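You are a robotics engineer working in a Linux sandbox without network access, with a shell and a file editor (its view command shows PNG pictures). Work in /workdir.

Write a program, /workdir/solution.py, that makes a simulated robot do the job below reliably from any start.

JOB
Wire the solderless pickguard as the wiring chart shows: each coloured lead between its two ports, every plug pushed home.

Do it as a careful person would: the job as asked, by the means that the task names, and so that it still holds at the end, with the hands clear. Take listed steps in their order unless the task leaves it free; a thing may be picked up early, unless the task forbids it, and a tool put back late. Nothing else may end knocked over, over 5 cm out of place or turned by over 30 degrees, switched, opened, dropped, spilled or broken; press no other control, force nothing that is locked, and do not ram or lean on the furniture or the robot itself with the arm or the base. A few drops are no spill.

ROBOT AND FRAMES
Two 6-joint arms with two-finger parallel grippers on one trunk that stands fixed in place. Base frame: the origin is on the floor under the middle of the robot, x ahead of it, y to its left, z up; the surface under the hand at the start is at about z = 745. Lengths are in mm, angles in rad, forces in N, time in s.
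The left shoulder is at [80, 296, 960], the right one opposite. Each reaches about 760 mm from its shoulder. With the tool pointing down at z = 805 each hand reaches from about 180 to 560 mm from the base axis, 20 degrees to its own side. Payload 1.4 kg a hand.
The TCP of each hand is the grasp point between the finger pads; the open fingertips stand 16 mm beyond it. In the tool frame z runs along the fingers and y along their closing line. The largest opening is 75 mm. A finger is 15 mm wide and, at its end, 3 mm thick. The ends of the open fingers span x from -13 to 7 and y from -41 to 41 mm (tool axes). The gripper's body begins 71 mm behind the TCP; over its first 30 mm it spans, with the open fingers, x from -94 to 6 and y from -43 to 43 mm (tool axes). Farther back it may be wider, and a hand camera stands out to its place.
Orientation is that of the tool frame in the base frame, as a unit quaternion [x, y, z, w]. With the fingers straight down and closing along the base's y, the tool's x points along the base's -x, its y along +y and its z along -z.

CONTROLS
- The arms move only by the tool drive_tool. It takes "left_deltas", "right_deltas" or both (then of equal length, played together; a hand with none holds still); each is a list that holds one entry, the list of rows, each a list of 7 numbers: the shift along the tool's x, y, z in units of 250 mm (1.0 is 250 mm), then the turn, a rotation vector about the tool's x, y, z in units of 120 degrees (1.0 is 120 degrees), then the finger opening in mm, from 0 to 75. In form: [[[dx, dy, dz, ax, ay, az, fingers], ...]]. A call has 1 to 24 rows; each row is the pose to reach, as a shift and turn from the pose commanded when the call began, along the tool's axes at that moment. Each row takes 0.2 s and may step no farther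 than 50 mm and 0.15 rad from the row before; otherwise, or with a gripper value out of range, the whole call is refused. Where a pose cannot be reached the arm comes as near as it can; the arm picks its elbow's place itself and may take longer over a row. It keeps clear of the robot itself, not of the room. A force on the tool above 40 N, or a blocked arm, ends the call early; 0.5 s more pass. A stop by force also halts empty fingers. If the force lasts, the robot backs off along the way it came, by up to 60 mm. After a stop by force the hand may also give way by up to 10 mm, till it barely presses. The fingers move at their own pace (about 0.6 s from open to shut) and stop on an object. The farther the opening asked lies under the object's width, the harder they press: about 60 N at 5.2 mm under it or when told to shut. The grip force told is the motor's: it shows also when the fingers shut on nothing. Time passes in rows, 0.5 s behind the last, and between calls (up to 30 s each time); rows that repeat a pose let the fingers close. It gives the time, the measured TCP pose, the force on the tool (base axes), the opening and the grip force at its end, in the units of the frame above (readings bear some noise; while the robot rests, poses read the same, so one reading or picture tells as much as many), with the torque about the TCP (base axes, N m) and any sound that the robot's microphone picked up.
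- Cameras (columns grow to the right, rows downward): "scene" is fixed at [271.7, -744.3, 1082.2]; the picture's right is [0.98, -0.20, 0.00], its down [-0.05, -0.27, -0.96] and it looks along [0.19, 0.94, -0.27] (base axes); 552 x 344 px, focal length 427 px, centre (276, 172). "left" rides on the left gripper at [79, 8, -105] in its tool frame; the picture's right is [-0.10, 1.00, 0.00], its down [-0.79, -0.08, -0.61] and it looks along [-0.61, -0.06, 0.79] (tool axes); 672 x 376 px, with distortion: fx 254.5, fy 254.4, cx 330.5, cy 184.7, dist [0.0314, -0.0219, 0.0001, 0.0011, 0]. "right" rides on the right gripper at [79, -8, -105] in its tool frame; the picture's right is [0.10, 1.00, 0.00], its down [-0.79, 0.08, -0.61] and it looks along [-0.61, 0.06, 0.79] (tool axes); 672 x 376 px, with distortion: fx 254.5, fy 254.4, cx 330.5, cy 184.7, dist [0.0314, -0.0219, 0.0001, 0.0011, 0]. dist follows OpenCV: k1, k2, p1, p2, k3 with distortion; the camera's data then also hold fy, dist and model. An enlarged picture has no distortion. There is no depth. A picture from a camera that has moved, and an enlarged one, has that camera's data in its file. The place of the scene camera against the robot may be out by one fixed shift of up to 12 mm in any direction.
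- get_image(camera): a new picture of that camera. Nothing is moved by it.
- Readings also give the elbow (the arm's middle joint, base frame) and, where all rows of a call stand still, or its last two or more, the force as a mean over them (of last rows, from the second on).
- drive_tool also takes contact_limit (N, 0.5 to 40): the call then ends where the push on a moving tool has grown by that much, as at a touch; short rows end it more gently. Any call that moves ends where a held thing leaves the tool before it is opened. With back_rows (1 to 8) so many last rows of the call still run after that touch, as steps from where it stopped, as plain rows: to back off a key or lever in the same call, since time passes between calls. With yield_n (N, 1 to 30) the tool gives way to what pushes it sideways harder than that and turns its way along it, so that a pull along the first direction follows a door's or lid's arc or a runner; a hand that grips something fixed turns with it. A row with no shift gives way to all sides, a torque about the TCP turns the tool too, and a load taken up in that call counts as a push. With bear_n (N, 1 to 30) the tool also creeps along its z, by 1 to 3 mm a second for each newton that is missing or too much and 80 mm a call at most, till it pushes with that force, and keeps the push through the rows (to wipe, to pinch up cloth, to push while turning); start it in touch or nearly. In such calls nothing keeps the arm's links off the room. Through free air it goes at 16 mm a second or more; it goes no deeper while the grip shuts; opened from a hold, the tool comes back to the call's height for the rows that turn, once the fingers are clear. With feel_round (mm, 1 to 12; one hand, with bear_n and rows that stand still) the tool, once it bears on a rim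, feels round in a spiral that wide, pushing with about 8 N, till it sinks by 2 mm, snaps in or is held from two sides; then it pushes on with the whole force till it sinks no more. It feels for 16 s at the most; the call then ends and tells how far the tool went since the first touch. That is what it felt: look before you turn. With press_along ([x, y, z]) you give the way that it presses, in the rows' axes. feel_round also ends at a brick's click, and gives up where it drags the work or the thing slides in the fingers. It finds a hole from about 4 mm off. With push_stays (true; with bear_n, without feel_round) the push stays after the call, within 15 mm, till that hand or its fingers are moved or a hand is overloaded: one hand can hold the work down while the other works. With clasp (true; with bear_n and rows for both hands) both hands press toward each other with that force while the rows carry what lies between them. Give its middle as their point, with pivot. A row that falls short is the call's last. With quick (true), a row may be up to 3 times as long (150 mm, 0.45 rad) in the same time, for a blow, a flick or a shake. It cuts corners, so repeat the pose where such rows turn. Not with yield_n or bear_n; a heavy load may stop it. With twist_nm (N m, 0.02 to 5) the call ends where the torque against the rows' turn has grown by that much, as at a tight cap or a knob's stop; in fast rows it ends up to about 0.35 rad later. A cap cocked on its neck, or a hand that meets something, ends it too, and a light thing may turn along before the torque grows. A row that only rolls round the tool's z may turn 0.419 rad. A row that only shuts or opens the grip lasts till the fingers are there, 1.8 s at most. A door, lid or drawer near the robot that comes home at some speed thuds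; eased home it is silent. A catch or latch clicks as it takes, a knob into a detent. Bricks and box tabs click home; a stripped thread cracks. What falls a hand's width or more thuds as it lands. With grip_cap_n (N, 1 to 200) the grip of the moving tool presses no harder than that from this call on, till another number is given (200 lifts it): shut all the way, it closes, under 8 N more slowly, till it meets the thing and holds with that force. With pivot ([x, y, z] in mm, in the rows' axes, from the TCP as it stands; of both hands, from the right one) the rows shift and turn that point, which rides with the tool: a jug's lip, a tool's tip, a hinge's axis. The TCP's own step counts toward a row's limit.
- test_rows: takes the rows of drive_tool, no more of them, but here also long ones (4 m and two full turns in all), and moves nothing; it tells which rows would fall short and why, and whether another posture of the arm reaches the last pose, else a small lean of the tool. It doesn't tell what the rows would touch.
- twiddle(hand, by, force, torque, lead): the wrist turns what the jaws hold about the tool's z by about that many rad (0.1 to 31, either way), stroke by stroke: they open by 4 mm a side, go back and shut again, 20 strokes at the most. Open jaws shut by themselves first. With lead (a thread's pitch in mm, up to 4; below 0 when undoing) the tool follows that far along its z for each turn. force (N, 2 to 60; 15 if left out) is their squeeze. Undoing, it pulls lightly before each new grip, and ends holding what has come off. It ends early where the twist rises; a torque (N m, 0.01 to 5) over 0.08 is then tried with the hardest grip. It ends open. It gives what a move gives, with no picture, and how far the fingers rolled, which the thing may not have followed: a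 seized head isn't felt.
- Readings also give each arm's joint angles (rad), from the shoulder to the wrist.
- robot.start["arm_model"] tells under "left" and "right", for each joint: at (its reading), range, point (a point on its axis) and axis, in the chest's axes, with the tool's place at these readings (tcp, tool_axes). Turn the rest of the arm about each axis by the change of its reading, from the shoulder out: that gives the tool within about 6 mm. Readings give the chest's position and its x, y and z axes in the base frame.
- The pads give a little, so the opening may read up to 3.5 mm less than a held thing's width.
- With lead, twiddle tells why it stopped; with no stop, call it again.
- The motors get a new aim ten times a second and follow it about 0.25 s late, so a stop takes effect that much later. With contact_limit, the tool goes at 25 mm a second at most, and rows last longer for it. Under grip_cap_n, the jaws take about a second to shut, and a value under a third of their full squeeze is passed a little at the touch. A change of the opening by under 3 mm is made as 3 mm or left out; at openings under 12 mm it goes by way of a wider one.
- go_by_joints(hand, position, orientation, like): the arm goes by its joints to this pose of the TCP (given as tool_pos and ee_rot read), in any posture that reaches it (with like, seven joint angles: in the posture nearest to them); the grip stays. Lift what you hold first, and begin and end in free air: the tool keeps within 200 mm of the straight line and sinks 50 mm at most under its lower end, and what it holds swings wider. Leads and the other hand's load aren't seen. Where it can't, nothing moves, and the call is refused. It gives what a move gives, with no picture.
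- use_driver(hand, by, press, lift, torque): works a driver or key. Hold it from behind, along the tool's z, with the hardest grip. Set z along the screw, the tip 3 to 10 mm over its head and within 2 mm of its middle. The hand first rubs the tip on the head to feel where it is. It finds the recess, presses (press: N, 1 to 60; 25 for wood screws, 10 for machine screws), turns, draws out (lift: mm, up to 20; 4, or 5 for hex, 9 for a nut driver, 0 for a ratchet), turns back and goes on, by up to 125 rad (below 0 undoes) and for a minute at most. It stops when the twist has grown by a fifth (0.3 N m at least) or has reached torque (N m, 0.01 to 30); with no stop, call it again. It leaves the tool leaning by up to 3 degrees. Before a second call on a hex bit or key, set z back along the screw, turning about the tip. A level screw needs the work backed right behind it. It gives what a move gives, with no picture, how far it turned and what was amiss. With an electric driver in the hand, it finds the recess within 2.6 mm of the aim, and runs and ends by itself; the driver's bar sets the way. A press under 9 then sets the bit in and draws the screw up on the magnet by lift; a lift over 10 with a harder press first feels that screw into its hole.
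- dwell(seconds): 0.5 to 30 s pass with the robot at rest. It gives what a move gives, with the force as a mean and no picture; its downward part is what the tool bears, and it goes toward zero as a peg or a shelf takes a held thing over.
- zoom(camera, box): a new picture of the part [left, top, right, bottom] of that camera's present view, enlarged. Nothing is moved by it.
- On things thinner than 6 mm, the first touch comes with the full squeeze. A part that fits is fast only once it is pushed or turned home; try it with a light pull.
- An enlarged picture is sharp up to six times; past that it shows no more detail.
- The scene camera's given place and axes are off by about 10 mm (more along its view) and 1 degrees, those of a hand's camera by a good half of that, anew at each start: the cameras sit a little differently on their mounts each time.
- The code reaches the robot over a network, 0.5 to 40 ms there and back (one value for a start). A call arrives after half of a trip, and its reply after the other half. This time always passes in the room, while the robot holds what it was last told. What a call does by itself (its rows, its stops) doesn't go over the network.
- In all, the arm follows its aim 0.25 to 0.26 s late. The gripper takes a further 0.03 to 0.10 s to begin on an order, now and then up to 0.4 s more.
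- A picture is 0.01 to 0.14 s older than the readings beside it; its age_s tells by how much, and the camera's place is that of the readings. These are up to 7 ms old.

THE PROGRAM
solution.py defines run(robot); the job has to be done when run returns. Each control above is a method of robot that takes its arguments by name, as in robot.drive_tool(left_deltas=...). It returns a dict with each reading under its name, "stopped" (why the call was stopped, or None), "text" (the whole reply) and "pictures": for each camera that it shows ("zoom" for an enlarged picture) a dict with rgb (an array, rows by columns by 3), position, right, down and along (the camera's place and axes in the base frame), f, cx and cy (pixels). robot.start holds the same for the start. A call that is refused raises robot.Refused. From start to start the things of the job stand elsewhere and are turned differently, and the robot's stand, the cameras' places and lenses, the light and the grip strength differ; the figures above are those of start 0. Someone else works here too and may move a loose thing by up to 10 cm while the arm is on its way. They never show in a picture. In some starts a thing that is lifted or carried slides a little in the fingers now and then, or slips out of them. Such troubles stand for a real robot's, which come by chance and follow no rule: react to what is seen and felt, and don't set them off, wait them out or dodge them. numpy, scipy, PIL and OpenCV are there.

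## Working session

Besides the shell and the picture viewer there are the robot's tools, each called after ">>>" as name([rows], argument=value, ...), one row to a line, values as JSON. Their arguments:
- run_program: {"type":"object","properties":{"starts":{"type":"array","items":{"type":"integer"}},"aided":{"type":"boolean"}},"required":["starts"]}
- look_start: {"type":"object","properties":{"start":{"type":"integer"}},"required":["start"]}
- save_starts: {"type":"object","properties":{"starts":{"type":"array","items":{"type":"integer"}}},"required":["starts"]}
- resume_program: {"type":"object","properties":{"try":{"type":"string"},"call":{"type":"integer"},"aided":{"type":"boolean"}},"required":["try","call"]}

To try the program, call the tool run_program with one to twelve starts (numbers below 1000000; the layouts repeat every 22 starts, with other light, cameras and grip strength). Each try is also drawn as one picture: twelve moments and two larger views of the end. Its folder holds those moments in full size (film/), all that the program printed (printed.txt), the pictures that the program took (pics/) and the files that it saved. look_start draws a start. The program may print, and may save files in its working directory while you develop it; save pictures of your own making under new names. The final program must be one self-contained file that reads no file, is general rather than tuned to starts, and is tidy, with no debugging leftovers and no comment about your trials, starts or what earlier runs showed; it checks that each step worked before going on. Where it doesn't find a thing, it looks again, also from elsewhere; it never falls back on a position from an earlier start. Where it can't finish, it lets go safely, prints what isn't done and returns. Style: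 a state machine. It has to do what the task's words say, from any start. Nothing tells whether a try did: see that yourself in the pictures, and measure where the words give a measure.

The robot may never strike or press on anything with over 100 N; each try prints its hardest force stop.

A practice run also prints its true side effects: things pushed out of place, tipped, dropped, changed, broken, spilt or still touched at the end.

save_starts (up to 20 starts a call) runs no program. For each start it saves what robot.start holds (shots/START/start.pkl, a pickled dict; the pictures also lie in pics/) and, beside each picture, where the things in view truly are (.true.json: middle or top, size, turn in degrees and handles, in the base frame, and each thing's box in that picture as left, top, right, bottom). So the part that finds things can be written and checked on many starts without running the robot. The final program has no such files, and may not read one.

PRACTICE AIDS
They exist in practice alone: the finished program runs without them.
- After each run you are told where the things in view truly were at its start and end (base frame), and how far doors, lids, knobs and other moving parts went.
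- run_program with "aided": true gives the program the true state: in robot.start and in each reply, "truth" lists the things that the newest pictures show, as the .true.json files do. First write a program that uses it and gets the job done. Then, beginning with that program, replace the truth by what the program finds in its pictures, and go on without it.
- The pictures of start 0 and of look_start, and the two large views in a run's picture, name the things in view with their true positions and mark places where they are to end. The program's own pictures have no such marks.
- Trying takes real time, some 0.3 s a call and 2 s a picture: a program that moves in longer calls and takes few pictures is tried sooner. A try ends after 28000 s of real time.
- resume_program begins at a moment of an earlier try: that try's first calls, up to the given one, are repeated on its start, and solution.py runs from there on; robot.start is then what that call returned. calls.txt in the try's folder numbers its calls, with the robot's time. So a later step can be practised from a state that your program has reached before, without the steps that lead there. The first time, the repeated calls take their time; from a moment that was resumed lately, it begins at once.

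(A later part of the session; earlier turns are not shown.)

View /workdir/tmp/m.png

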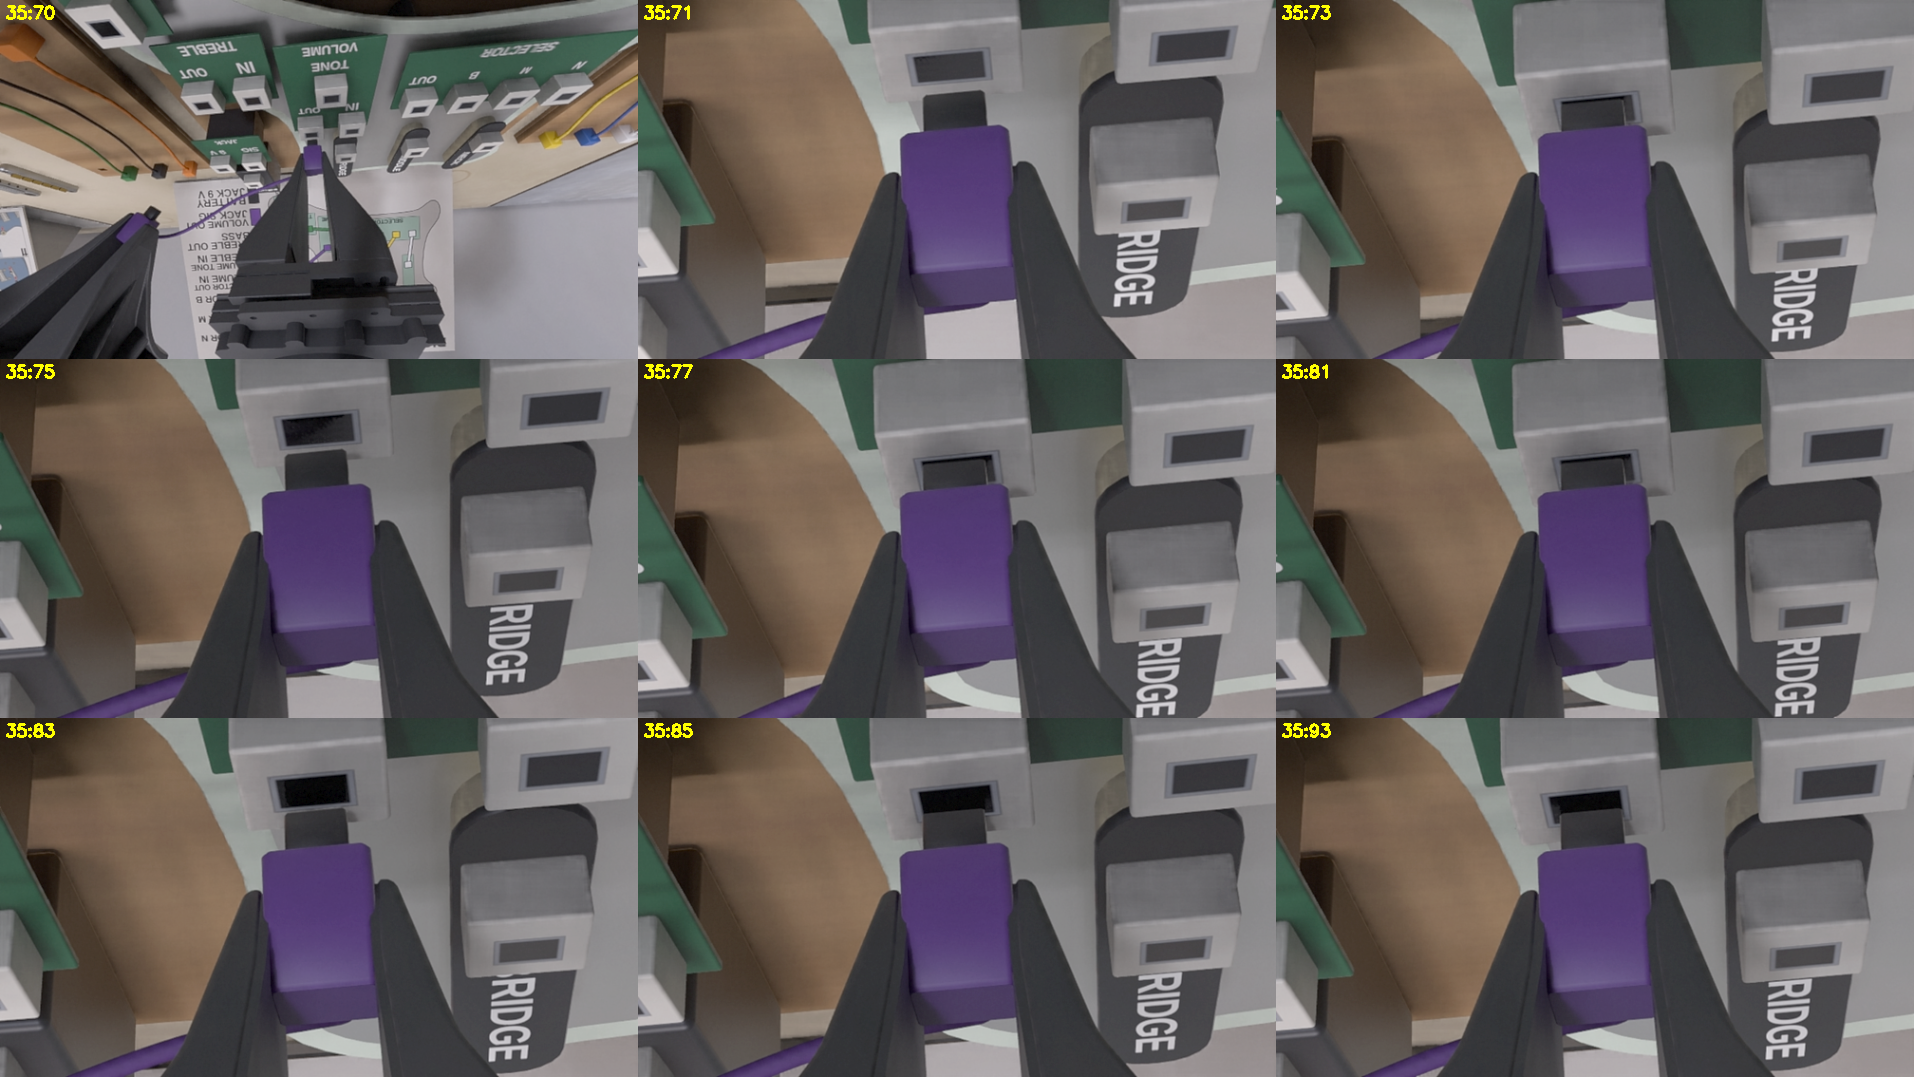

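```bash
cd /workdir; ls; wc -l dev/*.py; cat dev/pair.py
```

```text
dev
old
pics
runs
shots
solution.py
start0
tmp
   128 dev/bench.py
    18 dev/dbg.py
    77 dev/devlog.py
   131 dev/geo.py
   277 dev/hand.py
   280 dev/machine.py
   193 dev/model.py
   290 dev/pair.py
   156 dev/plan.py
   164 dev/plugs.py
   242 dev/skills.py
   151 dev/vision.py
    64 dev/xp.py
  2171 total
from skills import *

# ---------------------------------------------------------------------------
# Taking both plugs of a lead, one in each hand
# ---------------------------------------------------------------------------

APART = 104.0
OVERBEND = 45.0
DBG = False  # DEV
CATCH_PLACES = ((405, 95, 1090), (455, 25, 1090), (470, 110, 1180), (480, 20, 1170))
SQUARE_HOLDS = [upright_hold(lean) for lean in LEANS[::2]]
MAKESHIFT_HOLDS = [turn("z", roll) @ upright_hold(lean) for roll in (0, 180) for lean in range(60, 181, 30)]
MAKESHIFT_HOLDS += [shift(*PADS) @ turn("z", roll) @ turn("x", side) @ shift(0, 0, -5) for roll in (0, 180) for side in (90, -90)]


def lift_clear(hand, centre=None):
    """Raise the held plug, in an arc about the other end of its cord if that is known, till that end hangs free."""
    start = hand.pose
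    boot, lean = apply(start @ hand.hold, BOOT), np.degrees(np.arctan2(start[0, 2], -start[2, 2]))
    if boot[2] > 250:
        return
    centre = boot * (1, 1, 0) + 26 * UP if centre is None else centre
    out, poses = (boot - centre) * (1, 1, 0), []
    for k, (a, radius) in enumerate(((15, 141), (30, 138), (45, 136), (62, 135), (70, 175))):
        place = centre + unit(out) * min(np.linalg.norm(out), radius * np.cos(a * DEGREE))
        place[2] = max(boot[2], centre[2] + radius * np.sin(a * DEGREE))
        poses.append(shift(*(place - boot)) @ blend(start, pointing(start[:3, 3], lean + 15), k / 5))
    hand.go(poses, pace=12)
    hand.go([pointing(poses[-1][:3, 3] + 70 * UP, lean + 27)], pace=20)


def present(holder, setbacks):
    """Hold the lead high, with the fingers level and the cord leaving toward the other arm; after setbacks, otherwise."""
    s, flip = holder.side, -1 if setbacks % 3 == 2 else 1
    pose = pointing((0, 0, 0), 78) @ turn("z", -78 * s * flip * np.sign(holder.hold[0, 0]))
    back = -(turn("z", -58 * s) @ pose @ holder.hold)[:3, 0]
    heading = -s * np.clip(s * np.degrees(np.arctan2(back[1], back[0])), 0, 64)
    pose = holder.bench.base @ shift(460, 150 * s, 1320 - 40 * (setbacks % 2)) @ turn("z", heading) @ pose
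    holder.go(holder.swing(holder.pose, pose))


def hanging_from(holder):
    """The usual frame of the plug that hangs from a held one: its top faces the other arm."""
    boot = apply(holder.pose @ holder.hold, BOOT + (26, 0, -21)) - (CORD - 22) * UP
    top = -(holder.bench.base @ turn("z", 46 * holder.side))[:3, 0]
    return frame(np.c_[UP, np.cross(top, UP), top], boot) @ shift(*-BOOT)


def sight_hanging(hand, plug, usual, lean):
    """Bring the free hand before the hanging plug, and find that. A lead that lay loose may hang in any way."""
    trust = 0.2 if hand.other.square and plug.facing < 0 else 0.05
    for back, reach in ((70, 34), (120, 62)):
        hand.go([usual @ inv(upright_hold(lean)) @ shift(0, 0, -back)], 50, pace=40)
        seen = sight_loose(hand, plug.colour, usual, reach, 180, trust)
        if seen is not None:
            return seen
    raise Trouble(f"the {plug.colour} plug is not seen hanging from its cord")


def sight_again(hand, plug, expected, reach, spread, trust):
    seen = sight_loose(hand, plug.colour, expected, reach, spread, trust)
    if seen is None:
        raise Trouble(f"the {plug.colour} plug is lost from sight")
    return seen


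def gap(*hands):
    """How far two grippers are apart, each given as its pose and its opening."""
    return cdist(*(apply(pose, hand_points(opening)) for pose, opening in hands)).min()


def turned_toward(a, b, degrees):
    """Direction a, turned by so much toward direction b."""
    return Rot.from_rotvec(unit(np.cross(a, b)) * degrees * DEGREE).apply(a)


def overbent(hanging):
    """The direction in which to draw a plug's cord to undo a kink behind it; None if it hangs straight enough."""
    return turned_toward(STRAIGHT, hanging, -OVERBEND) if hanging @ STRAIGHT < np.cos(25 * DEGREE) else None


def arrangements(hand, hanging, holds):
    """Ways to get one of the holds on a plug that hangs askew: how good each is, how the lead is moved, and the hold."""
    holder, middle, up = hand.other, apply(hanging, MIDDLE), hanging[2, :3]
    places = apply(hand.bench.base, np.array(CATCH_PLACES) * (1, holder.side, 1))
    for hold in holds:
        opening, poses = width_in(hold) + 24, [hanging @ inv(hold) @ shift(0, 0, -back) for back in (0, 70)]
        ways = [up] if is_square(hold) or overbent(up) is None else [up, overbent(up)]
        cord = apply(hold, np.vstack([BOOT + np.outer(range(40, 120, 10), way) for way in ways]))
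        clear = min(6 + cdist(cord, hand_points(opening)).min(), *(gap((holder.pose, 12), (pose, opening)) for pose in poses))
        for place, degrees in product(places, range(-105, 106, 15)) if clear > 18 else ():
            motion = shift(*place) @ turn("z", degrees) @ shift(*-middle)
            room = min(holder.room(motion @ holder.pose), 0.5)
            for pose in poses:
                room = min(room, hand.room(motion @ pose)) if room > 0.08 else room
            if room > 0.08:
                yield room + min(clear, 40) / 100 - abs(degrees) / 1000 - is_square(hold) * abs(lean_of(hold) - 26) / 100, motion, hold


def arrange(hand, plug, hanging):
    """Turn the lead and bring the free hand before a plug that hangs askew. Gives the plug's frame, and the hold to take."""
    options = list(arrangements(hand, hanging, SQUARE_HOLDS)) or list(arrangements(hand, hanging, MAKESHIFT_HOLDS))
    if not options:
        raise Trouble(f"the {plug.colour} plug hangs out of reach")
    _, motion, hold = max(options, key=lambda option: option[0])
    hand.bench.note('arrange', hand, u=hanging[2, :3], tool=hold[2, :3], pads=hold[1, :3], score=_, at=apply(inv(hand.bench.base) @ motion @ hanging, MIDDLE), turn=untwist(motion)[5] / DEGREE)  # DEV
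    holder, goal = hand.other, motion @ hanging @ inv(hold) @ shift(0, 0, -70)
    rest(hand)
    holder.go([motion @ holder.pose], pace=20)
    hand.go([*hand.swing(hand.pose, goal @ shift(0, 0, -30)), goal], width_in(hold) + 24, pace=35)
    return motion @ hanging, hold


def close_in(hand, plug, seen, pose_for, opening):
    """Bring the pads round a free plug by sight; pose_for(frame) gives the tool's pose for that. Gives the plug's frame."""
    for step in range(8):
        goal = pose_for(seen)
        miss = apply(inv(hand.pose) @ goal, PADS) - PADS
        if (np.abs(miss) < ((2.0, 3.0, 1.3) if step < 4 else (3.5, 5.0, 4.0))).all():
            break
        if step < 2:
            hand.go([goal @ shift(0, 0, -30 * (step == 0))], opening, pace=12)
        else:
            hand.creep(hand.pose @ shift(*miss))
        seen = sight_again(hand, plug, seen, 10, 40, 0.2)
    return seen


def catch(hand, plug, lean):
    """Grip the plug that hangs from the other hand: from its top if it can be, else in a makeshift hold."""
    expected, hold = hanging_from(hand.other), upright_hold(lean)
    seen = sight_hanging(hand, plug, expected, lean)
    for _ in range(3):
        if angle(seen, expected) < 40:
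            break
        expected, hold = arrange(hand, plug, seen)
        seen = sight_again(hand, plug, expected, 28, 180, 0.1)
    seen = close_in(hand, plug, seen, lambda seen: seen @ inv(hold), width_in(hold) + 24)
    shut_on(hand, plug, seen, is_square(hold))
    plug.facing, plug.hanging = 1, seen[2, :3]
    if hand.square:
        hand.close = hand.shot(NOSE_VIEW, 5.5)
        sight_held(hand)


def ways_to_point(hand, leaving, place, along):
    """Ways to bring the held plug's boot to a place, and one of its directions along another: the spin, and the poses."""
    boot = hand.hold @ shift(*BOOT)
    start = hand.pose @ boot
    least = Rot.align_vectors([along], [start[:3, :3] @ leaving])[0]
    for spin in range(-150, 151, 30):
        goal = frame((Rot.from_rotvec(along * spin * DEGREE) * least).as_matrix() @ start[:3, :3], place)
        poses = [blend(start, goal, share) @ inv(boot) for share in (0.25, 0.5, 0.75, 1)]
        if all(hand.room(pose) > 0.15 for pose in poses[::-1]):
            yield spin, poses


def face_each_other(giver, leaving, kept_leaving):
    """Bring the hands side by side, so that each plug has the other in a given direction of its own.

    Gives the direction toward the giver's plug.
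    """
    keeper, base, options = giver.other, giver.bench.base, []
    middle = apply(base, (430, 0, 1120))
    for dip, heading in product((60, 40, 20, 0), (-30, 0, 30, 60)):
        along = (base @ turn("z", (90 + heading) * giver.side) @ turn("y", dip))[:3, 0]
        keeping = list(ways_to_point(keeper, kept_leaving, middle - 62 * along, along))
        giving = list(ways_to_point(giver, leaving, middle + 62 * along, -along)) if keeping else []
        giver.bench.note('dir', giver, dip=dip, heading=heading, k=[a for a, _ in keeping], g=[a for a, _ in giving], gap=max([min(gap((a, 11), (b, 30)) for a, b in zip(kept, given)) for (a, kept), (b, given) in product(keeping, giving)], default=0)) if DBG else 0  # DEV
        for (a, kept), (b, given) in product(keeping, giving):
            options.append((abs(a + b) + (abs(a) + abs(b)) / 2 - 2 * dip, along, kept, given))
    for cost, along, kept, given in sorted(options, key=lambda option: option[0]):
        if all(gap((a, 11), (b, 30)) > 18 for a, b in zip(kept, given)):
            giver.bench.note('face', giver, cost=cost, along=along, leaving=leaving, n=len(options))  # DEV
            go_together({keeper: kept, giver: given}, pace=15)
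            return along
    raise Trouble(f"the hands cannot pass the {giver.plug.colour} lead")


def tauten(hand, along):
    """Draw a hand away from the other till the cord between them pulls, and come back a little."""
    to_aim = lambda mm: shift(*(hand.read[:3, :3] @ hand.pose[:3, :3].T @ along * mm)) @ hand.aim
    pull = lambda: (hand.other.force - hand.force) @ (inv(hand.bench.base)[:3, :3] @ along) / 2
    hand.settle()
    slack = pull()
    for _ in range(14):
        play({hand: [to_aim(2), to_aim(4)]})
        hand.bench.note('taut', hand, pull=pull() - slack, F=hand.force, G=hand.other.force, apart=np.linalg.norm(apply(hand.pose @ hand.hold, BOOT) - apply(hand.other.pose @ hand.other.hold, BOOT)))  # DEV
        if pull() - slack > 3:
            break
    hand.bench.note('tight', hand, pics=[hand.other.shot((0, 0, 60), 1.5).picture['index'], hand.shot(NOSE_VIEW, 2.5).picture['index']])  # DEV
    play(rows_through({hand: [to_aim(-25)]}, 5))


def eased(hand, direction, limit):
    """A direction of the held plug, turned by up to `limit` degrees away from the gripper's body."""
    ahead = hand.hold[2, :3]
    return turned_toward(direction, ahead, np.clip(np.degrees(np.arccos(direction @ ahead)) - 45, 0, limit))


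def give_up_hold(giver):
    """Let a plug go, so that it hangs from the other hand. A kink behind it is first bent back, and beyond straight."""
    against = overbent(giver.plug.hanging)
    if against is None:
        face_each_other(giver, eased(giver, STRAIGHT, 50), eased(giver.other, STRAIGHT, 50))
    else:
        tauten(giver, face_each_other(giver, eased(giver, against, 25), eased(giver.other, STRAIGHT, 30)))
    giver.bench.note('release', giver, pics=[giver.other.shot((0, 0, 60), 1.5).picture['index']])  # DEV
    giver.grip(giver.width + 30)
    withdraw(giver)


def part_hands(holder, catcher):
    """Take the hands from one above the other to side by side."""
    s, base = holder.side, holder.bench.base
    go_together({holder: [base @ pointing((460, 135 * s, 1220), 65, -25 * s) @ turn("z", 10 * s)],
                 catcher: [base @ pointing((460, 40 * s, 1160), 85, 40 * s)]})


def bring_down(first, hole):
    """Take both plugs down to the board: the first hand's over the hole, the other's beside it."""
    second = first.other
    pose = lambda hand, place, tilt: shift(*(HOLES[hole] + place)) @ turn("x", -tilt * hand.side) @ inv(hand.hold)
    for swing in np.radians((0, 20, 40)):
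        x, y = -APART * np.sin(swing), APART * np.cos(swing) * second.side
        waiting = pose(second, (x, y, 80), 26), pose(second, (x, y, 50), 32)
        if min(map(second.room, waiting)) > 0.08:
            break
    go_together({first: [pose(first, 75 * UP, 12)], second: [waiting[0]]})
    second.fix()
    first.fix()
    go_together({first: [pose(first, 24 * UP, 0)], second: [waiting[1]]})
    first.fix()


def lay_down(hand):
    """Let go of a plug from just above the board, or above the free front of its base if it is held high."""
    place = (hand.pose @ hand.hold)[:3, 3]
    if place[2] > TRAVEL:
        place[:2] = -105, 70 + 45 * hand.side
        hand.go([grasp_pose(place * (1, 1, 0), 40, 250)])
    place[2] = hand.bench.clear_height([place], 30)[0] + NOSE + 6
    hand.go([grasp_pose(place, 20)], pace=15)
    withdraw(hand)


# ---------------------------------------------------------------------------
# Picking up a plug that lies loose
# ---------------------------------------------------------------------------


def opening_for(pose, lying):
    return min(width_in(inv(pose) @ lying) + 13, 44)


def top_grasps(hands, lying):
    """Ways to grip a lying plug from above, across two flat sides: the cost of each, the hand and its pose."""
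    middle, bench = apply(lying, MIDDLE), hands[0].bench
    for axis, lean in product((*lying[:3, 1:3].T, *-lying[:3, 1:3].T), (0, 12, 24)):
        yaw = np.degrees(np.arctan2(-axis[0], axis[1]))
        pose = shift(*middle) @ turn("y", -lean) @ pointing((0, 0, 0), 0, yaw) @ shift(0, 0, -12)
        skew = np.degrees(np.arccos(min(1, pose[:3, 1] @ axis)))
        hull = apply(pose, hand_points(opening_for(pose, lying)))
        lift = max(0, (bench.clear_height(hull, 2) + 1.5 - hull[:, 2]).max())
        pose = shift(0, 0, lift) @ pose
        for hand in hands if skew < 35 and lift < 5 else ():
            room = min(0.3, *(hand.room(pose @ shift(0, 0, -back)) for back in (0, 50)))
            aside = apply(inv(bench.base), middle)[1] * hand.side
            if room > 0.06:
                yield lift + skew / 8 + abs(yaw) / 60 - 5 * room - aside / 200, hand, pose


def loose_plugs(hand, colour):
    """The frames of the plugs of a colour that lie in the hand's view."""
    hand.fix()
    found = [sight_loose(hand, colour, shift(*(place - MIDDLE)), 14, 180, 0) for place in patches(hand, colour)]
    return [lying for lying in found if lying is not None]


def pick_up(hand, plug, lying, pose):
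    """Grip a lying plug, for which a tool pose has been chosen from afar. The hold is a makeshift one."""
    travel(hand, pose @ shift(0, 0, -50), opening_for(pose, lying))
    hand.fix()
    lying = sight_loose(hand, plug.colour, lying, 18, 180, 0.05)
    grasps = [] if lying is None else list(top_grasps([hand], lying))
    if not grasps:
        raise Trouble(f"the {plug.colour} plug cannot be gripped where it lies")
    pose = min(grasps, key=lambda option: option[0] + angle(option[2], pose) / 30)[2]
    pose_for = lambda seen: shift(*(apply(seen, MIDDLE) - apply(lying, MIDDLE))) @ pose
    shut_on(hand, plug, close_in(hand, plug, lying, pose_for, opening_for(pose, lying)), False)
```

```bash
cd /workdir; cat dev/machine.py
```

```text
from plan import *

# ---------------------------------------------------------------------------
# The state machine
# ---------------------------------------------------------------------------

State = Enum("State", "CALIBRATE LOCATE SURVEY CHOOSE TAKE FETCH LIFT CATCH EXCHANGE LOWER SEAT WALK PRESS CHECK RECOVER FINISH DONE")
MAX_SETBACKS, MAX_PRESSES = 8, 2
BOARD_LOOKOUTS = ((320, 125, 975), (390, 105, 1000), (260, 105, 1000), (330, 230, 1000))
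RACK_LOOKOUTS = ((-45, 190, 220), (-90, 150, 220), (-20, 230, 220))
PLUG_LOOKOUTS = ((-90, 280, 190), (-140, 150, 220), (0, 220, 190), (-60, 60, 190))


class Job:
    """Each state is the method of its name, and returns the next state."""

    def __init__(self, robot):
        self.robot, self.bench = robot, Bench()
        self.hands = self.bench.hands = [Hand(robot, name, self.bench) for name in ("left", "right")]
        self.planner, self.setbacks = None, Counter()
        self.colour, self.targets, self.first, self.pivot = None, {}, None, None

    def run(self):
        state = State.CALIBRATE
        while state is not State.DONE:
            self.bench.note('state', job=self, state=state)  # DEV
            try:
                state = getattr(self, state.name.lower())()
            except (Trouble, self.robot.Refused) as trouble:
                print(f"{state.name}: {trouble}")
                self.bench.note('trouble', job=self, trouble=trouble)  # DEV
                self.setbacks[self.colour] += 1
                state = State.RECOVER if self.setbacks[self.colour] < MAX_SETBACKS + 3 else State.FINISH

    @property
    def lead(self):
        return [plug for plug in self.bench.plugs if plug.colour == self.colour]

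    @property
    def holders(self):
        return [hand for hand in self.hands if hand.plug]

    def wired(self, colour):
        return {plug.hole for plug in self.bench.plugs if plug.colour == colour} == set(CHART[colour])

    def taken_ports(self):
        return frozenset(plug.hole for plug in self.bench.plugs if plug.colour != self.colour and plug.hole in PORTS)

    def choose_ports(self):
        """Choose the port for each hand. A plug whose partner is on its way stays where it is."""
        staying = {plug.hole: 0 for plug in self.lead if plug.hole in PORTS and self.holders}
        options = [staying if staying and not hand.plug else self.planner.ports_for(hand) for hand in self.hands]
        self.targets = dict(zip(self.hands, self.planner.first_ports(self.colour, self.taken_ports(), *options)))

    def lean_for(self, hand):
        return self.planner.lean[hand, self.targets[hand]] or CATCH_LEAN

    def calibrate(self):
        """Find how each camera sits on its gripper."""
        waiting = self.hands
        for lean in (20, 45, 5):
            go_together({hand: [self.bench.base @ pointing((290, 330 * hand.side, 990), lean)] for hand in waiting}, pace=40)
            waiting = [hand for hand in waiting if not hand.calibrate()]
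            if not waiting:
                break
        return State.LOCATE

    def locate(self):
        """Find the board."""
        for x, y, z in BOARD_LOOKOUTS:
            go_together({hand: [self.bench.base @ pointing((x, y * hand.side, z), 5)] for hand in self.hands}, pace=40)
            fits = {hand: find_board(hand.mask(hand.shot(), 3), self.bench) for hand in self.hands}
            poses = {hand: fit.camera @ inv(hand.mount) for hand, fit in fits.items() if fit}
            boards = [hand.read @ inv(pose) for hand, pose in poses.items()]
            if boards:
                board = blend(boards[0], boards[-1], 0.5)
                self.bench.base = inv(shift(*board[:3, 3]) @ turn("z", np.arctan2(board[1, 0], board[0, 0]) / DEGREE))
                for hand, pose in poses.items():
                    self.bench.note('board', hand, fit=fits[hand])  # DEV
                    hand.learn(pose)
                return State.SURVEY
        raise Trouble("the pickguard is not seen")

    def survey(self):
        """Find which lead belongs to which row of the racks."""
        for x, y, z in RACK_LOOKOUTS:
            go_together({hand: [pointing((x, y * hand.side, z), 5)] for hand in self.hands}, pace=40)
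            for hand in self.hands:
                hand.fix()
                hand.white = white_of(hand)
            colours = read_racks(self.hands)
            if colours:
                self.bench.plugs = [Plug(colour, 1 if x < 0 else -1, f"rack {x:+d} {y:+d}")
                                    for colour, y in zip(colours, RACK_ROWS) for x in RACK_ENDS]
                self.planner = Planner(self.bench)
                return State.CHOOSE
        raise Trouble("the leads are not seen")

    def choose(self):
        """Choose the next lead, and what it needs."""
        todo = [colour for colour in self.planner.order() if self.setbacks[colour] < MAX_SETBACKS]
        proud = {plug.colour for plug in self.bench.plugs if plug.proud and plug.presses < MAX_PRESSES}
        self.colour = next((colour for colour in todo if not self.wired(colour) or colour in proud), None)
        if self.colour is None:
            return State.CHECK
        if all(plug.hole in PORTS for plug in self.lead):
            return State.PRESS if self.wired(self.colour) else State.WALK
        self.choose_ports()
        return State.TAKE

    def take(self):
        """Draw one plug of the lead out of its hole."""
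        plug = min(self.lead, key=lambda plug: (plug.hole is None, plug.facing < 0))
        if plug.hole is None:
            return State.FETCH
        place = HOLES[plug.hole]
        self.pivot = place * (-0.9, 1, 1) + BOOT[2] * UP if plug.hole in RACK_HOLES else None
        lean, hand = self.planner.nearest_hand(place)
        if not grasp(hand, plug, max(lean, self.lean_for(hand))):
            return State.TAKE
        draw(hand)
        return State.LIFT

    def fetch(self):
        """Search for a lead with both plugs loose, first on the side of its rack, and pick one plug up."""
        skip = self.setbacks[self.colour] % len(PLUG_LOOKOUTS)
        for x, y, z in PLUG_LOOKOUTS[skip:] + PLUG_LOOKOUTS[:skip]:
            for hand in self.hands[::1 if self.lead[0].row > 0 else -1]:
                lookout = pointing((x, y * hand.side, z), 5)
                if hand.room(lookout) < 0.05:
                    continue
                travel(hand, lookout, 75)
                found = loose_plugs(hand, self.colour)
                grasps = [(*option, lying) for lying in found for option in top_grasps(self.hands, lying)]
                if grasps:
                    _, hand, pose, lying = min(grasps, key=lambda option: option[0])
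                    self.pivot = next((apply(other, BOOT) for other in found if other is not lying), None)
                    pick_up(hand, self.lead[0], lying, pose)
                    return State.LIFT
        raise Trouble(f"no plug of the {self.colour} lead is seen where it can be gripped")

    def lift(self):
        """Lift the held plug till the other one hangs from it."""
        holder, pivot, self.pivot = self.holders[0], self.pivot, None
        self.bench.partner(holder.plug).hole = None
        lift_clear(holder, pivot)
        return State.CATCH

    def catch(self):
        """Grip the hanging plug with the free hand."""
        holder = self.holders[0]
        catcher = holder.other
        present(holder, self.setbacks[self.colour])
        catch(catcher, self.bench.partner(holder.plug), self.lean_for(catcher))
        if not (holder.square and catcher.square):
            self.first = holder if catcher.square else catcher
            return State.EXCHANGE
        part_hands(holder, catcher)
        return State.LOWER

    def exchange(self):
        """Let the plug that is in a makeshift hold hang free, to catch it anew."""
        plug = self.first.plug
        give_up_hold(self.first)
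        plug.releases += 1
        if plug.releases > 2:
            raise Trouble(f"the {plug.colour} plug is still not caught squarely")
        return State.CATCH

    def lower(self):
        """Bring both plugs down. The slack will lie on the side of the hand that goes second."""
        self.choose_ports()
        ports, final = self.targets, set(self.targets.values()) == set(CHART[self.colour])
        self.first = max(self.hands, key=lambda hand: (in_line(ports[hand.other], ports[hand]),
                                                       (hand.side == outward(self.colour)) != final))
        bring_down(self.first, ports[self.first])
        return State.SEAT

    def seat(self):
        """Push one held plug home."""
        hand = self.first if self.first.plug else self.first.other
        port, way = self.targets[hand], ()
        if not hand.other.plug:
            rest(hand.other)
            hand.fix()
            if hand is self.first:
                way = lifted_way(self.colour, (hand.pose @ hand.hold)[:3, 3], port, self.bench.partner(hand.plug).hole)
        with self.planner.trying(hand, port):
            carry(hand, port, way)
            insert(hand, port)
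        leave(hand)
        return State.SEAT if self.holders else State.CHOOSE

    def walk(self):
        """Draw out a plug that stands in a port for the time being, to move it on."""
        ports = tuple(plug.hole for plug in self.lead)
        walks = self.planner.walks(CHART[self.colour], self.taken_ports())
        if ports not in walks or not self.taken_ports().isdisjoint(CHART[self.colour]):
            raise Trouble(f"the ports of the {self.colour} lead are taken or out of reach")
        plug, goal = next((plug, goal) for plug, goal in zip(self.lead, walks[ports][1]) if plug.hole != goal)
        _, lean, self.first = self.planner.mover(plug.hole, goal)
        self.targets[self.first] = goal
        with self.planner.trying(self.first, plug.hole):
            if not grasp(self.first, plug, lean):
                return State.CHOOSE
        draw(self.first)
        return State.SEAT

    def press(self):
        """Push home a plug that stands proud of its port."""
        plug = next(plug for plug in self.lead if plug.proud and plug.presses < MAX_PRESSES)
        plug.presses, plug.proud = plug.presses + 1, False
        lean, hand = self.planner.nearest_hand(HOLES[plug.hole])
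        if grasp(hand, plug, lean):
            press(hand, hand.force[2], NOSE)
            leave(hand)
        return State.CHOOSE

    def check(self):
        """Look whether every plug is well down in its port, from close by where that is in doubt."""
        seated = [plug for plug in self.bench.plugs if plug.hole in PORTS and self.wired(plug.colour)]
        for plug in [plug for side in (1, -1) for plug in doubtful(self.planner, seated, side)]:
            lean, hand = self.planner.nearest_hand(HOLES[plug.hole])
            standing = inspect(hand, plug, lean)
            plug.proud = standing is not None and standing[2, 3] > PORT_TOP + 0.5
        amiss = [plug for plug in seated if plug.hole is None or plug.proud and plug.presses < MAX_PRESSES]
        self.setbacks.update(plug.colour for plug in amiss)
        return State.CHOOSE if any(self.setbacks[plug.colour] < MAX_SETBACKS for plug in amiss) else State.FINISH

    def recover(self):
        """Find out what the hands still hold, and go on from there."""
        if self.setbacks[None] >= MAX_SETBACKS:
            return State.FINISH
        if self.planner is None:
            return State.LOCATE
        for hand in self.hands:
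            hand.settle()
            if hand.width < 7 or hand.plug and hand.plug.hole:
                let_go(hand)
        for hand in self.holders:
            partner = self.bench.partner(hand.plug)
            if not hand.square and (hand.other.plug or partner.hole in PORTS):
                let_go(hand)
        for hand in self.hands:
            if not hand.plug:
                withdraw(hand)
        if self.setbacks[self.colour] >= MAX_SETBACKS:
            self.put_away()
        if len(self.holders) != 1:
            return State.LOWER if self.holders else State.CHOOSE
        self.first = self.holders[0]
        if self.bench.partner(self.first.plug).hole not in PORTS:
            return State.LIFT
        self.first.rise(np.clip(PORT_TOP + 45 - self.first.pose[2, 3], 0, 25), pace=8)
        self.choose_ports()
        return State.SEAT

    def put_away(self):
        """Give up the lead in hand."""
        for hand in self.holders:
            if hand.other.plug:
                withdraw(hand)
            else:
                lay_down(hand)

    def finish(self):
        """Clear the hands, and tell what is not done."""
        for step in (self.put_away, *(partial(withdraw, hand) for hand in self.hands)):
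            try:
                step()
            except (Trouble, self.robot.Refused) as trouble:
                print(f"FINISH: {trouble}")
        undone = [f"the {colour} lead is not wired" for colour in CHART if not self.wired(colour)]
        undone += [f"the {plug.colour} plug in {plug.hole} may not be home" for plug in self.bench.plugs if plug.proud]
        print("Not done: " + "; ".join(undone) + "." if undone else "All leads are wired and pushed home.")
        return State.DONE


def run(robot):
    Job(robot).run()
```

```bash
cd /workdir; cat dev/skills.py
```

```text
from plugs import *

# ---------------------------------------------------------------------------
# Moving one plug from hole to hole
# ---------------------------------------------------------------------------

OPEN = 24.0
TRAVEL = 140.0
PADS = np.array([0.5, 0.0, 10.5])
NOSE_VIEW = (2, 0, 20)
HOVER = 3.5
LEANS = (12, 16, 20, 24, 28, 32)
AIMS = ((0.4, 0), (0.4, 0), (0.4, 0), (1.3, 0), (-0.6, 0), (0.4, 0.7), (0.4, -0.7), (2.0, 0), (-1.5, 0))


def grasp_pose(place, lean, height=0.0):
    """The tool frame that holds an upright plug standing at a place."""
    return pointing(place + (10.5 + height) * UP, lean) @ shift(*-PADS)


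def upright_hold(lean):
    """A plug's frame in the tool's frame, with its cord leading away from the camera."""
    return inv(grasp_pose(np.zeros(3), lean))


def lean_of(hold):
    return np.degrees(np.arctan2(-hold[0, 2], -hold[2, 2]))


def is_square(hold):
    """Whether a hold serves to plug in: across the plug's width, from its top, and with the cord away from the camera."""
    return hold[1, 1] > 0.9 and 5 < lean_of(hold) < 40


def width_in(hold):
    """How wide a plug is between the pads."""
    return np.abs(hold[1, :3]) @ (10, 12, NOSE + BODY)


def squared(hold):
    """A plug's frame in the tool's frame as the flat pads leave it."""
    up = unit(hold[:3, 2] * (1, 0, 1))
    side = np.array([0, np.sign(hold[1, 1]), 0])
    return frame(np.c_[np.cross(side, up), side, up], hold[:3, 3] * (1, 0, 1))


def shut_on(hand, plug, seen, square):
    """Grip a plug that has the given frame. Only a square hold, across its width and facing ahead, serves to plug it in."""
    hand.grip(0)
    if not (9.0 < hand.width < 12.2 if square else hand.width > 7):
        raise Trouble(f"the fingers did not close on the {plug.colour} plug")
    hold = inv(hand.pose) @ seen
    hand.plug, hand.hold, hand.square, hand.missed = plug, squared(hold) if square else hold, square, False


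def let_go(hand):
    hand.grip(max(OPEN, hand.opening))
    hand.plug = None


def raised(pose):
    """A pose lifted to the height for travel; the hand leans more, as its wrist needs that."""
    rise = max(0, TRAVEL - pose[2, 3])
    return about(pose[:3, 3] + rise * UP, turn("y", -min(12, rise / 6))) @ shift(0, 0, rise) @ pose


def resting_pose(hand):
    return hand.bench.base @ pointing((290, 330 * hand.side, 990), 20)


def resting(hand):
    return np.linalg.norm((hand.pose - resting_pose(hand))[:3, 3]) < 40


def rest(hand):
    """Take an empty hand up and out of the other's way."""
    if not resting(hand):
        hand.go(hand.swing(raised(hand.pose), resting_pose(hand)), pace=40)


def withdraw(hand):
    """Open the hand, draw it back along its fingers and take it out of the way."""
    let_go(hand)
    if not resting(hand):
        hand.go(hand.swing(hand.pose, hand.pose @ shift(0, 0, -40)), pace=10)
        rest(hand)


def travel(hand, goal, opening):
    """Take the empty hand up, across and down to a pose."""
    rest(hand.other)
    start = hand.pose
    if np.linalg.norm(goal[:2, 3] - start[:2, 3]) > 12:
        hand.go([raised(start), raised(goal)], opening, pace=35)
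        hand.fix()
    hand.go([goal], opening)


def inspect(hand, plug, lean):
    """Look at a plug from close above its hole, if need be from two places. Gives its frame, or None if it is gone."""
    place = HOLES[plug.hole]
    for back, height in ((0, 20), (7, 34)):
        travel(hand, grasp_pose(place - (back, 0, 0), lean, height), OPEN)
        hand.fix(apply(inv(hand.pose), place + 9 * UP))
        standing = sight_standing(hand, plug, hand.pose @ hand.mount)
        if standing is not None:
            return standing
    print(f"the {plug.colour} plug is not in {plug.hole}")
    plug.hole, plug.proud = None, False
    return None


def grasp(hand, plug, lean):
    """Grip a plug in its hole. Tells whether it stood there."""
    standing = inspect(hand, plug, lean)
    if standing is None:
        return False
    goal = grasp_pose(standing[:3, 3], lean)
    for _ in range(5):
        hand.creep(goal)
        hand.fix()
        if (np.abs(goal[:3, 3] - hand.pose[:3, 3]) < (1.4, 2.0, 1.0)).all():
            break
    shut_on(hand, plug, frame(plug.frame_in(plug.hole)[:3, :3], standing[:3, 3]), plug.facing > 0)
    return True


def draw(hand):
    """Draw the gripped plug out of its hole."""
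    hand.bench.sounds = ""
    for rise in (17, 6, 6) if hand.plug.hole in PORTS else (11,):
        hand.rise(rise, pace=3)
        if "pop" in hand.bench.sounds:
            break
    hand.plug.hole, hand.plug.proud = None, False
    if hand.square:
        hand.fix(NOSE_VIEW)
        sight_held(hand)


def carry_path(bench, start, goal):
    """Places for a held plug on its way, with its nose clear of all that stands there."""
    n = int(np.linalg.norm((goal - start)[:2]) / 8) + 2
    places = np.linspace(start, goal, n)
    need = bench.clear_height(places) + NOSE + 8
    apart = np.linalg.norm(places[:, None, :2] - places[:, :2], axis=2)
    places[:, 2] = np.maximum(places[:, 2], (need - 1.0 * apart).max(1))
    return [*places, goal]


def carry(hand, hole, way=()):
    """Bring the held plug upright over a hole, by way of other places. Up there it is tilted, if the arm needs that."""
    start, goal = hand.pose @ hand.hold, hand.plug.frame_in(hole, NOSE + 10)
    for tilt in (0, 10, 20, 30):
        stops = [frame(goal[:3, :3], place) @ turn("y", -tilt) for place in way]
        stops = [stop for stop in stops if hand.room(stop @ inv(hand.hold)) > 0.12]
        if len(stops) == len(way):
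            break
    poses = []
    for a, b in zip((start, *stops), (*stops, goal)):
        places = carry_path(hand.bench, a[:3, 3], b[:3, 3])
        poses += [frame(blend(a, b, (k + 1) / len(places))[:3, :3], place) @ inv(hand.hold) for k, place in enumerate(places)]
    hand.bench.note('carry', hand, tilt=tilt, stops=len(stops), of=len(way))  # DEV
    hand.go(poses, pace=12)
    hand.fix()


def nose_from(hand, hole):
    """Where the tip of the held plug's nose is, from the mouth of a hole."""
    return apply(hand.pose @ hand.hold, -NOSE * UP) - HOLES[hole]


def snapped(hand):
    return hand.bench.sounds.rfind("snap") > hand.bench.sounds.rfind("pop")


def press(hand, free, depth):
    """Push the held plug down till it resists firmly, and ease off.

    `free` is the force before any touch, and `depth` how far below the port's mouth the nose is aimed.
    """
    while hand.force[2] - free < (18 if hand.plug.hole or snapped(hand) else 25) and depth < 33:
        hand.rise(-4, pace=2)
        depth += 4
    hand.bench.note('push', hand, depth=depth, force=hand.force[2] - free, snapped=snapped(hand))  # DEV
    if hand.plug.hole or snapped(hand):
        hand.rise(depth - NOSE - 5, pace=4)
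    else:
        hand.rise(depth - 4, pace=4)
        if snapped(hand):
            press(hand, free, 4)


def line_up(hand, hole, offset):
    """Bring the held plug's nose just over a port. Gives the tool's pose for that."""
    over = lambda: shift(*offset, 0) @ hand.plug.frame_in(hole, NOSE + HOVER) @ inv(hand.hold)
    for _ in range(4):
        hand.creep(over())
        hand.fix(NOSE_VIEW)
        sight_held(hand)
        hand.bench.note('line', hand, miss=nose_from(hand, hole), F=hand.force)  # DEV
        if np.abs(nose_from(hand, hole) - (*offset, HOVER)).max() < 2.5:
            break
    while hand.creeps < 3:
        hand.creep(over())
        hand.bench.note('line', hand, miss=nose_from(hand, hole))  # DEV
    return over()


def insert(hand, hole):
    """Push the held plug home in a port. Where it lands on the rim, that tells how far from the camera it sits."""
    plug = hand.plug
    for offset in AIMS:
        over = line_up(hand, hole, offset)
        free, hand.bench.sounds = hand.force[2], ""
        try:
            hand.creep(over, HOVER + 11)
            press(hand, free, 11)
        except Stopped:
            if not snapped(hand):
                raise
            press(hand, free, NOSE + 3)
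        plug.hole = hole if snapped(hand) else None
        hand.fix(NOSE_VIEW, keep=False)
        sight_held(hand)
        height = nose_from(hand, hole)[2]
        hand.bench.note('sunk', hand, nose=nose_from(hand, hole), F=hand.force)  # DEV
        if plug.hole:
            plug.proud = height > 1.7 - NOSE
            return
        if abs(height) < 3:
            sight = unit(apply(hand.hold, -NOSE * UP) - hand.mount[:3, 3])
            hand.hold = shift(*(sight * -height / (hand.pose[2, :3] @ sight) * 0.5)) @ hand.hold
        hand.rise(12, pace=4)
    hand.square, hand.missed = not hand.missed, True
    raise Missed(f"the {plug.colour} plug does not go into {hole}")


def leave(hand):
    """Take the hand off a seated plug."""
    let_go(hand)
    hand.rise(28, pace=8)
```

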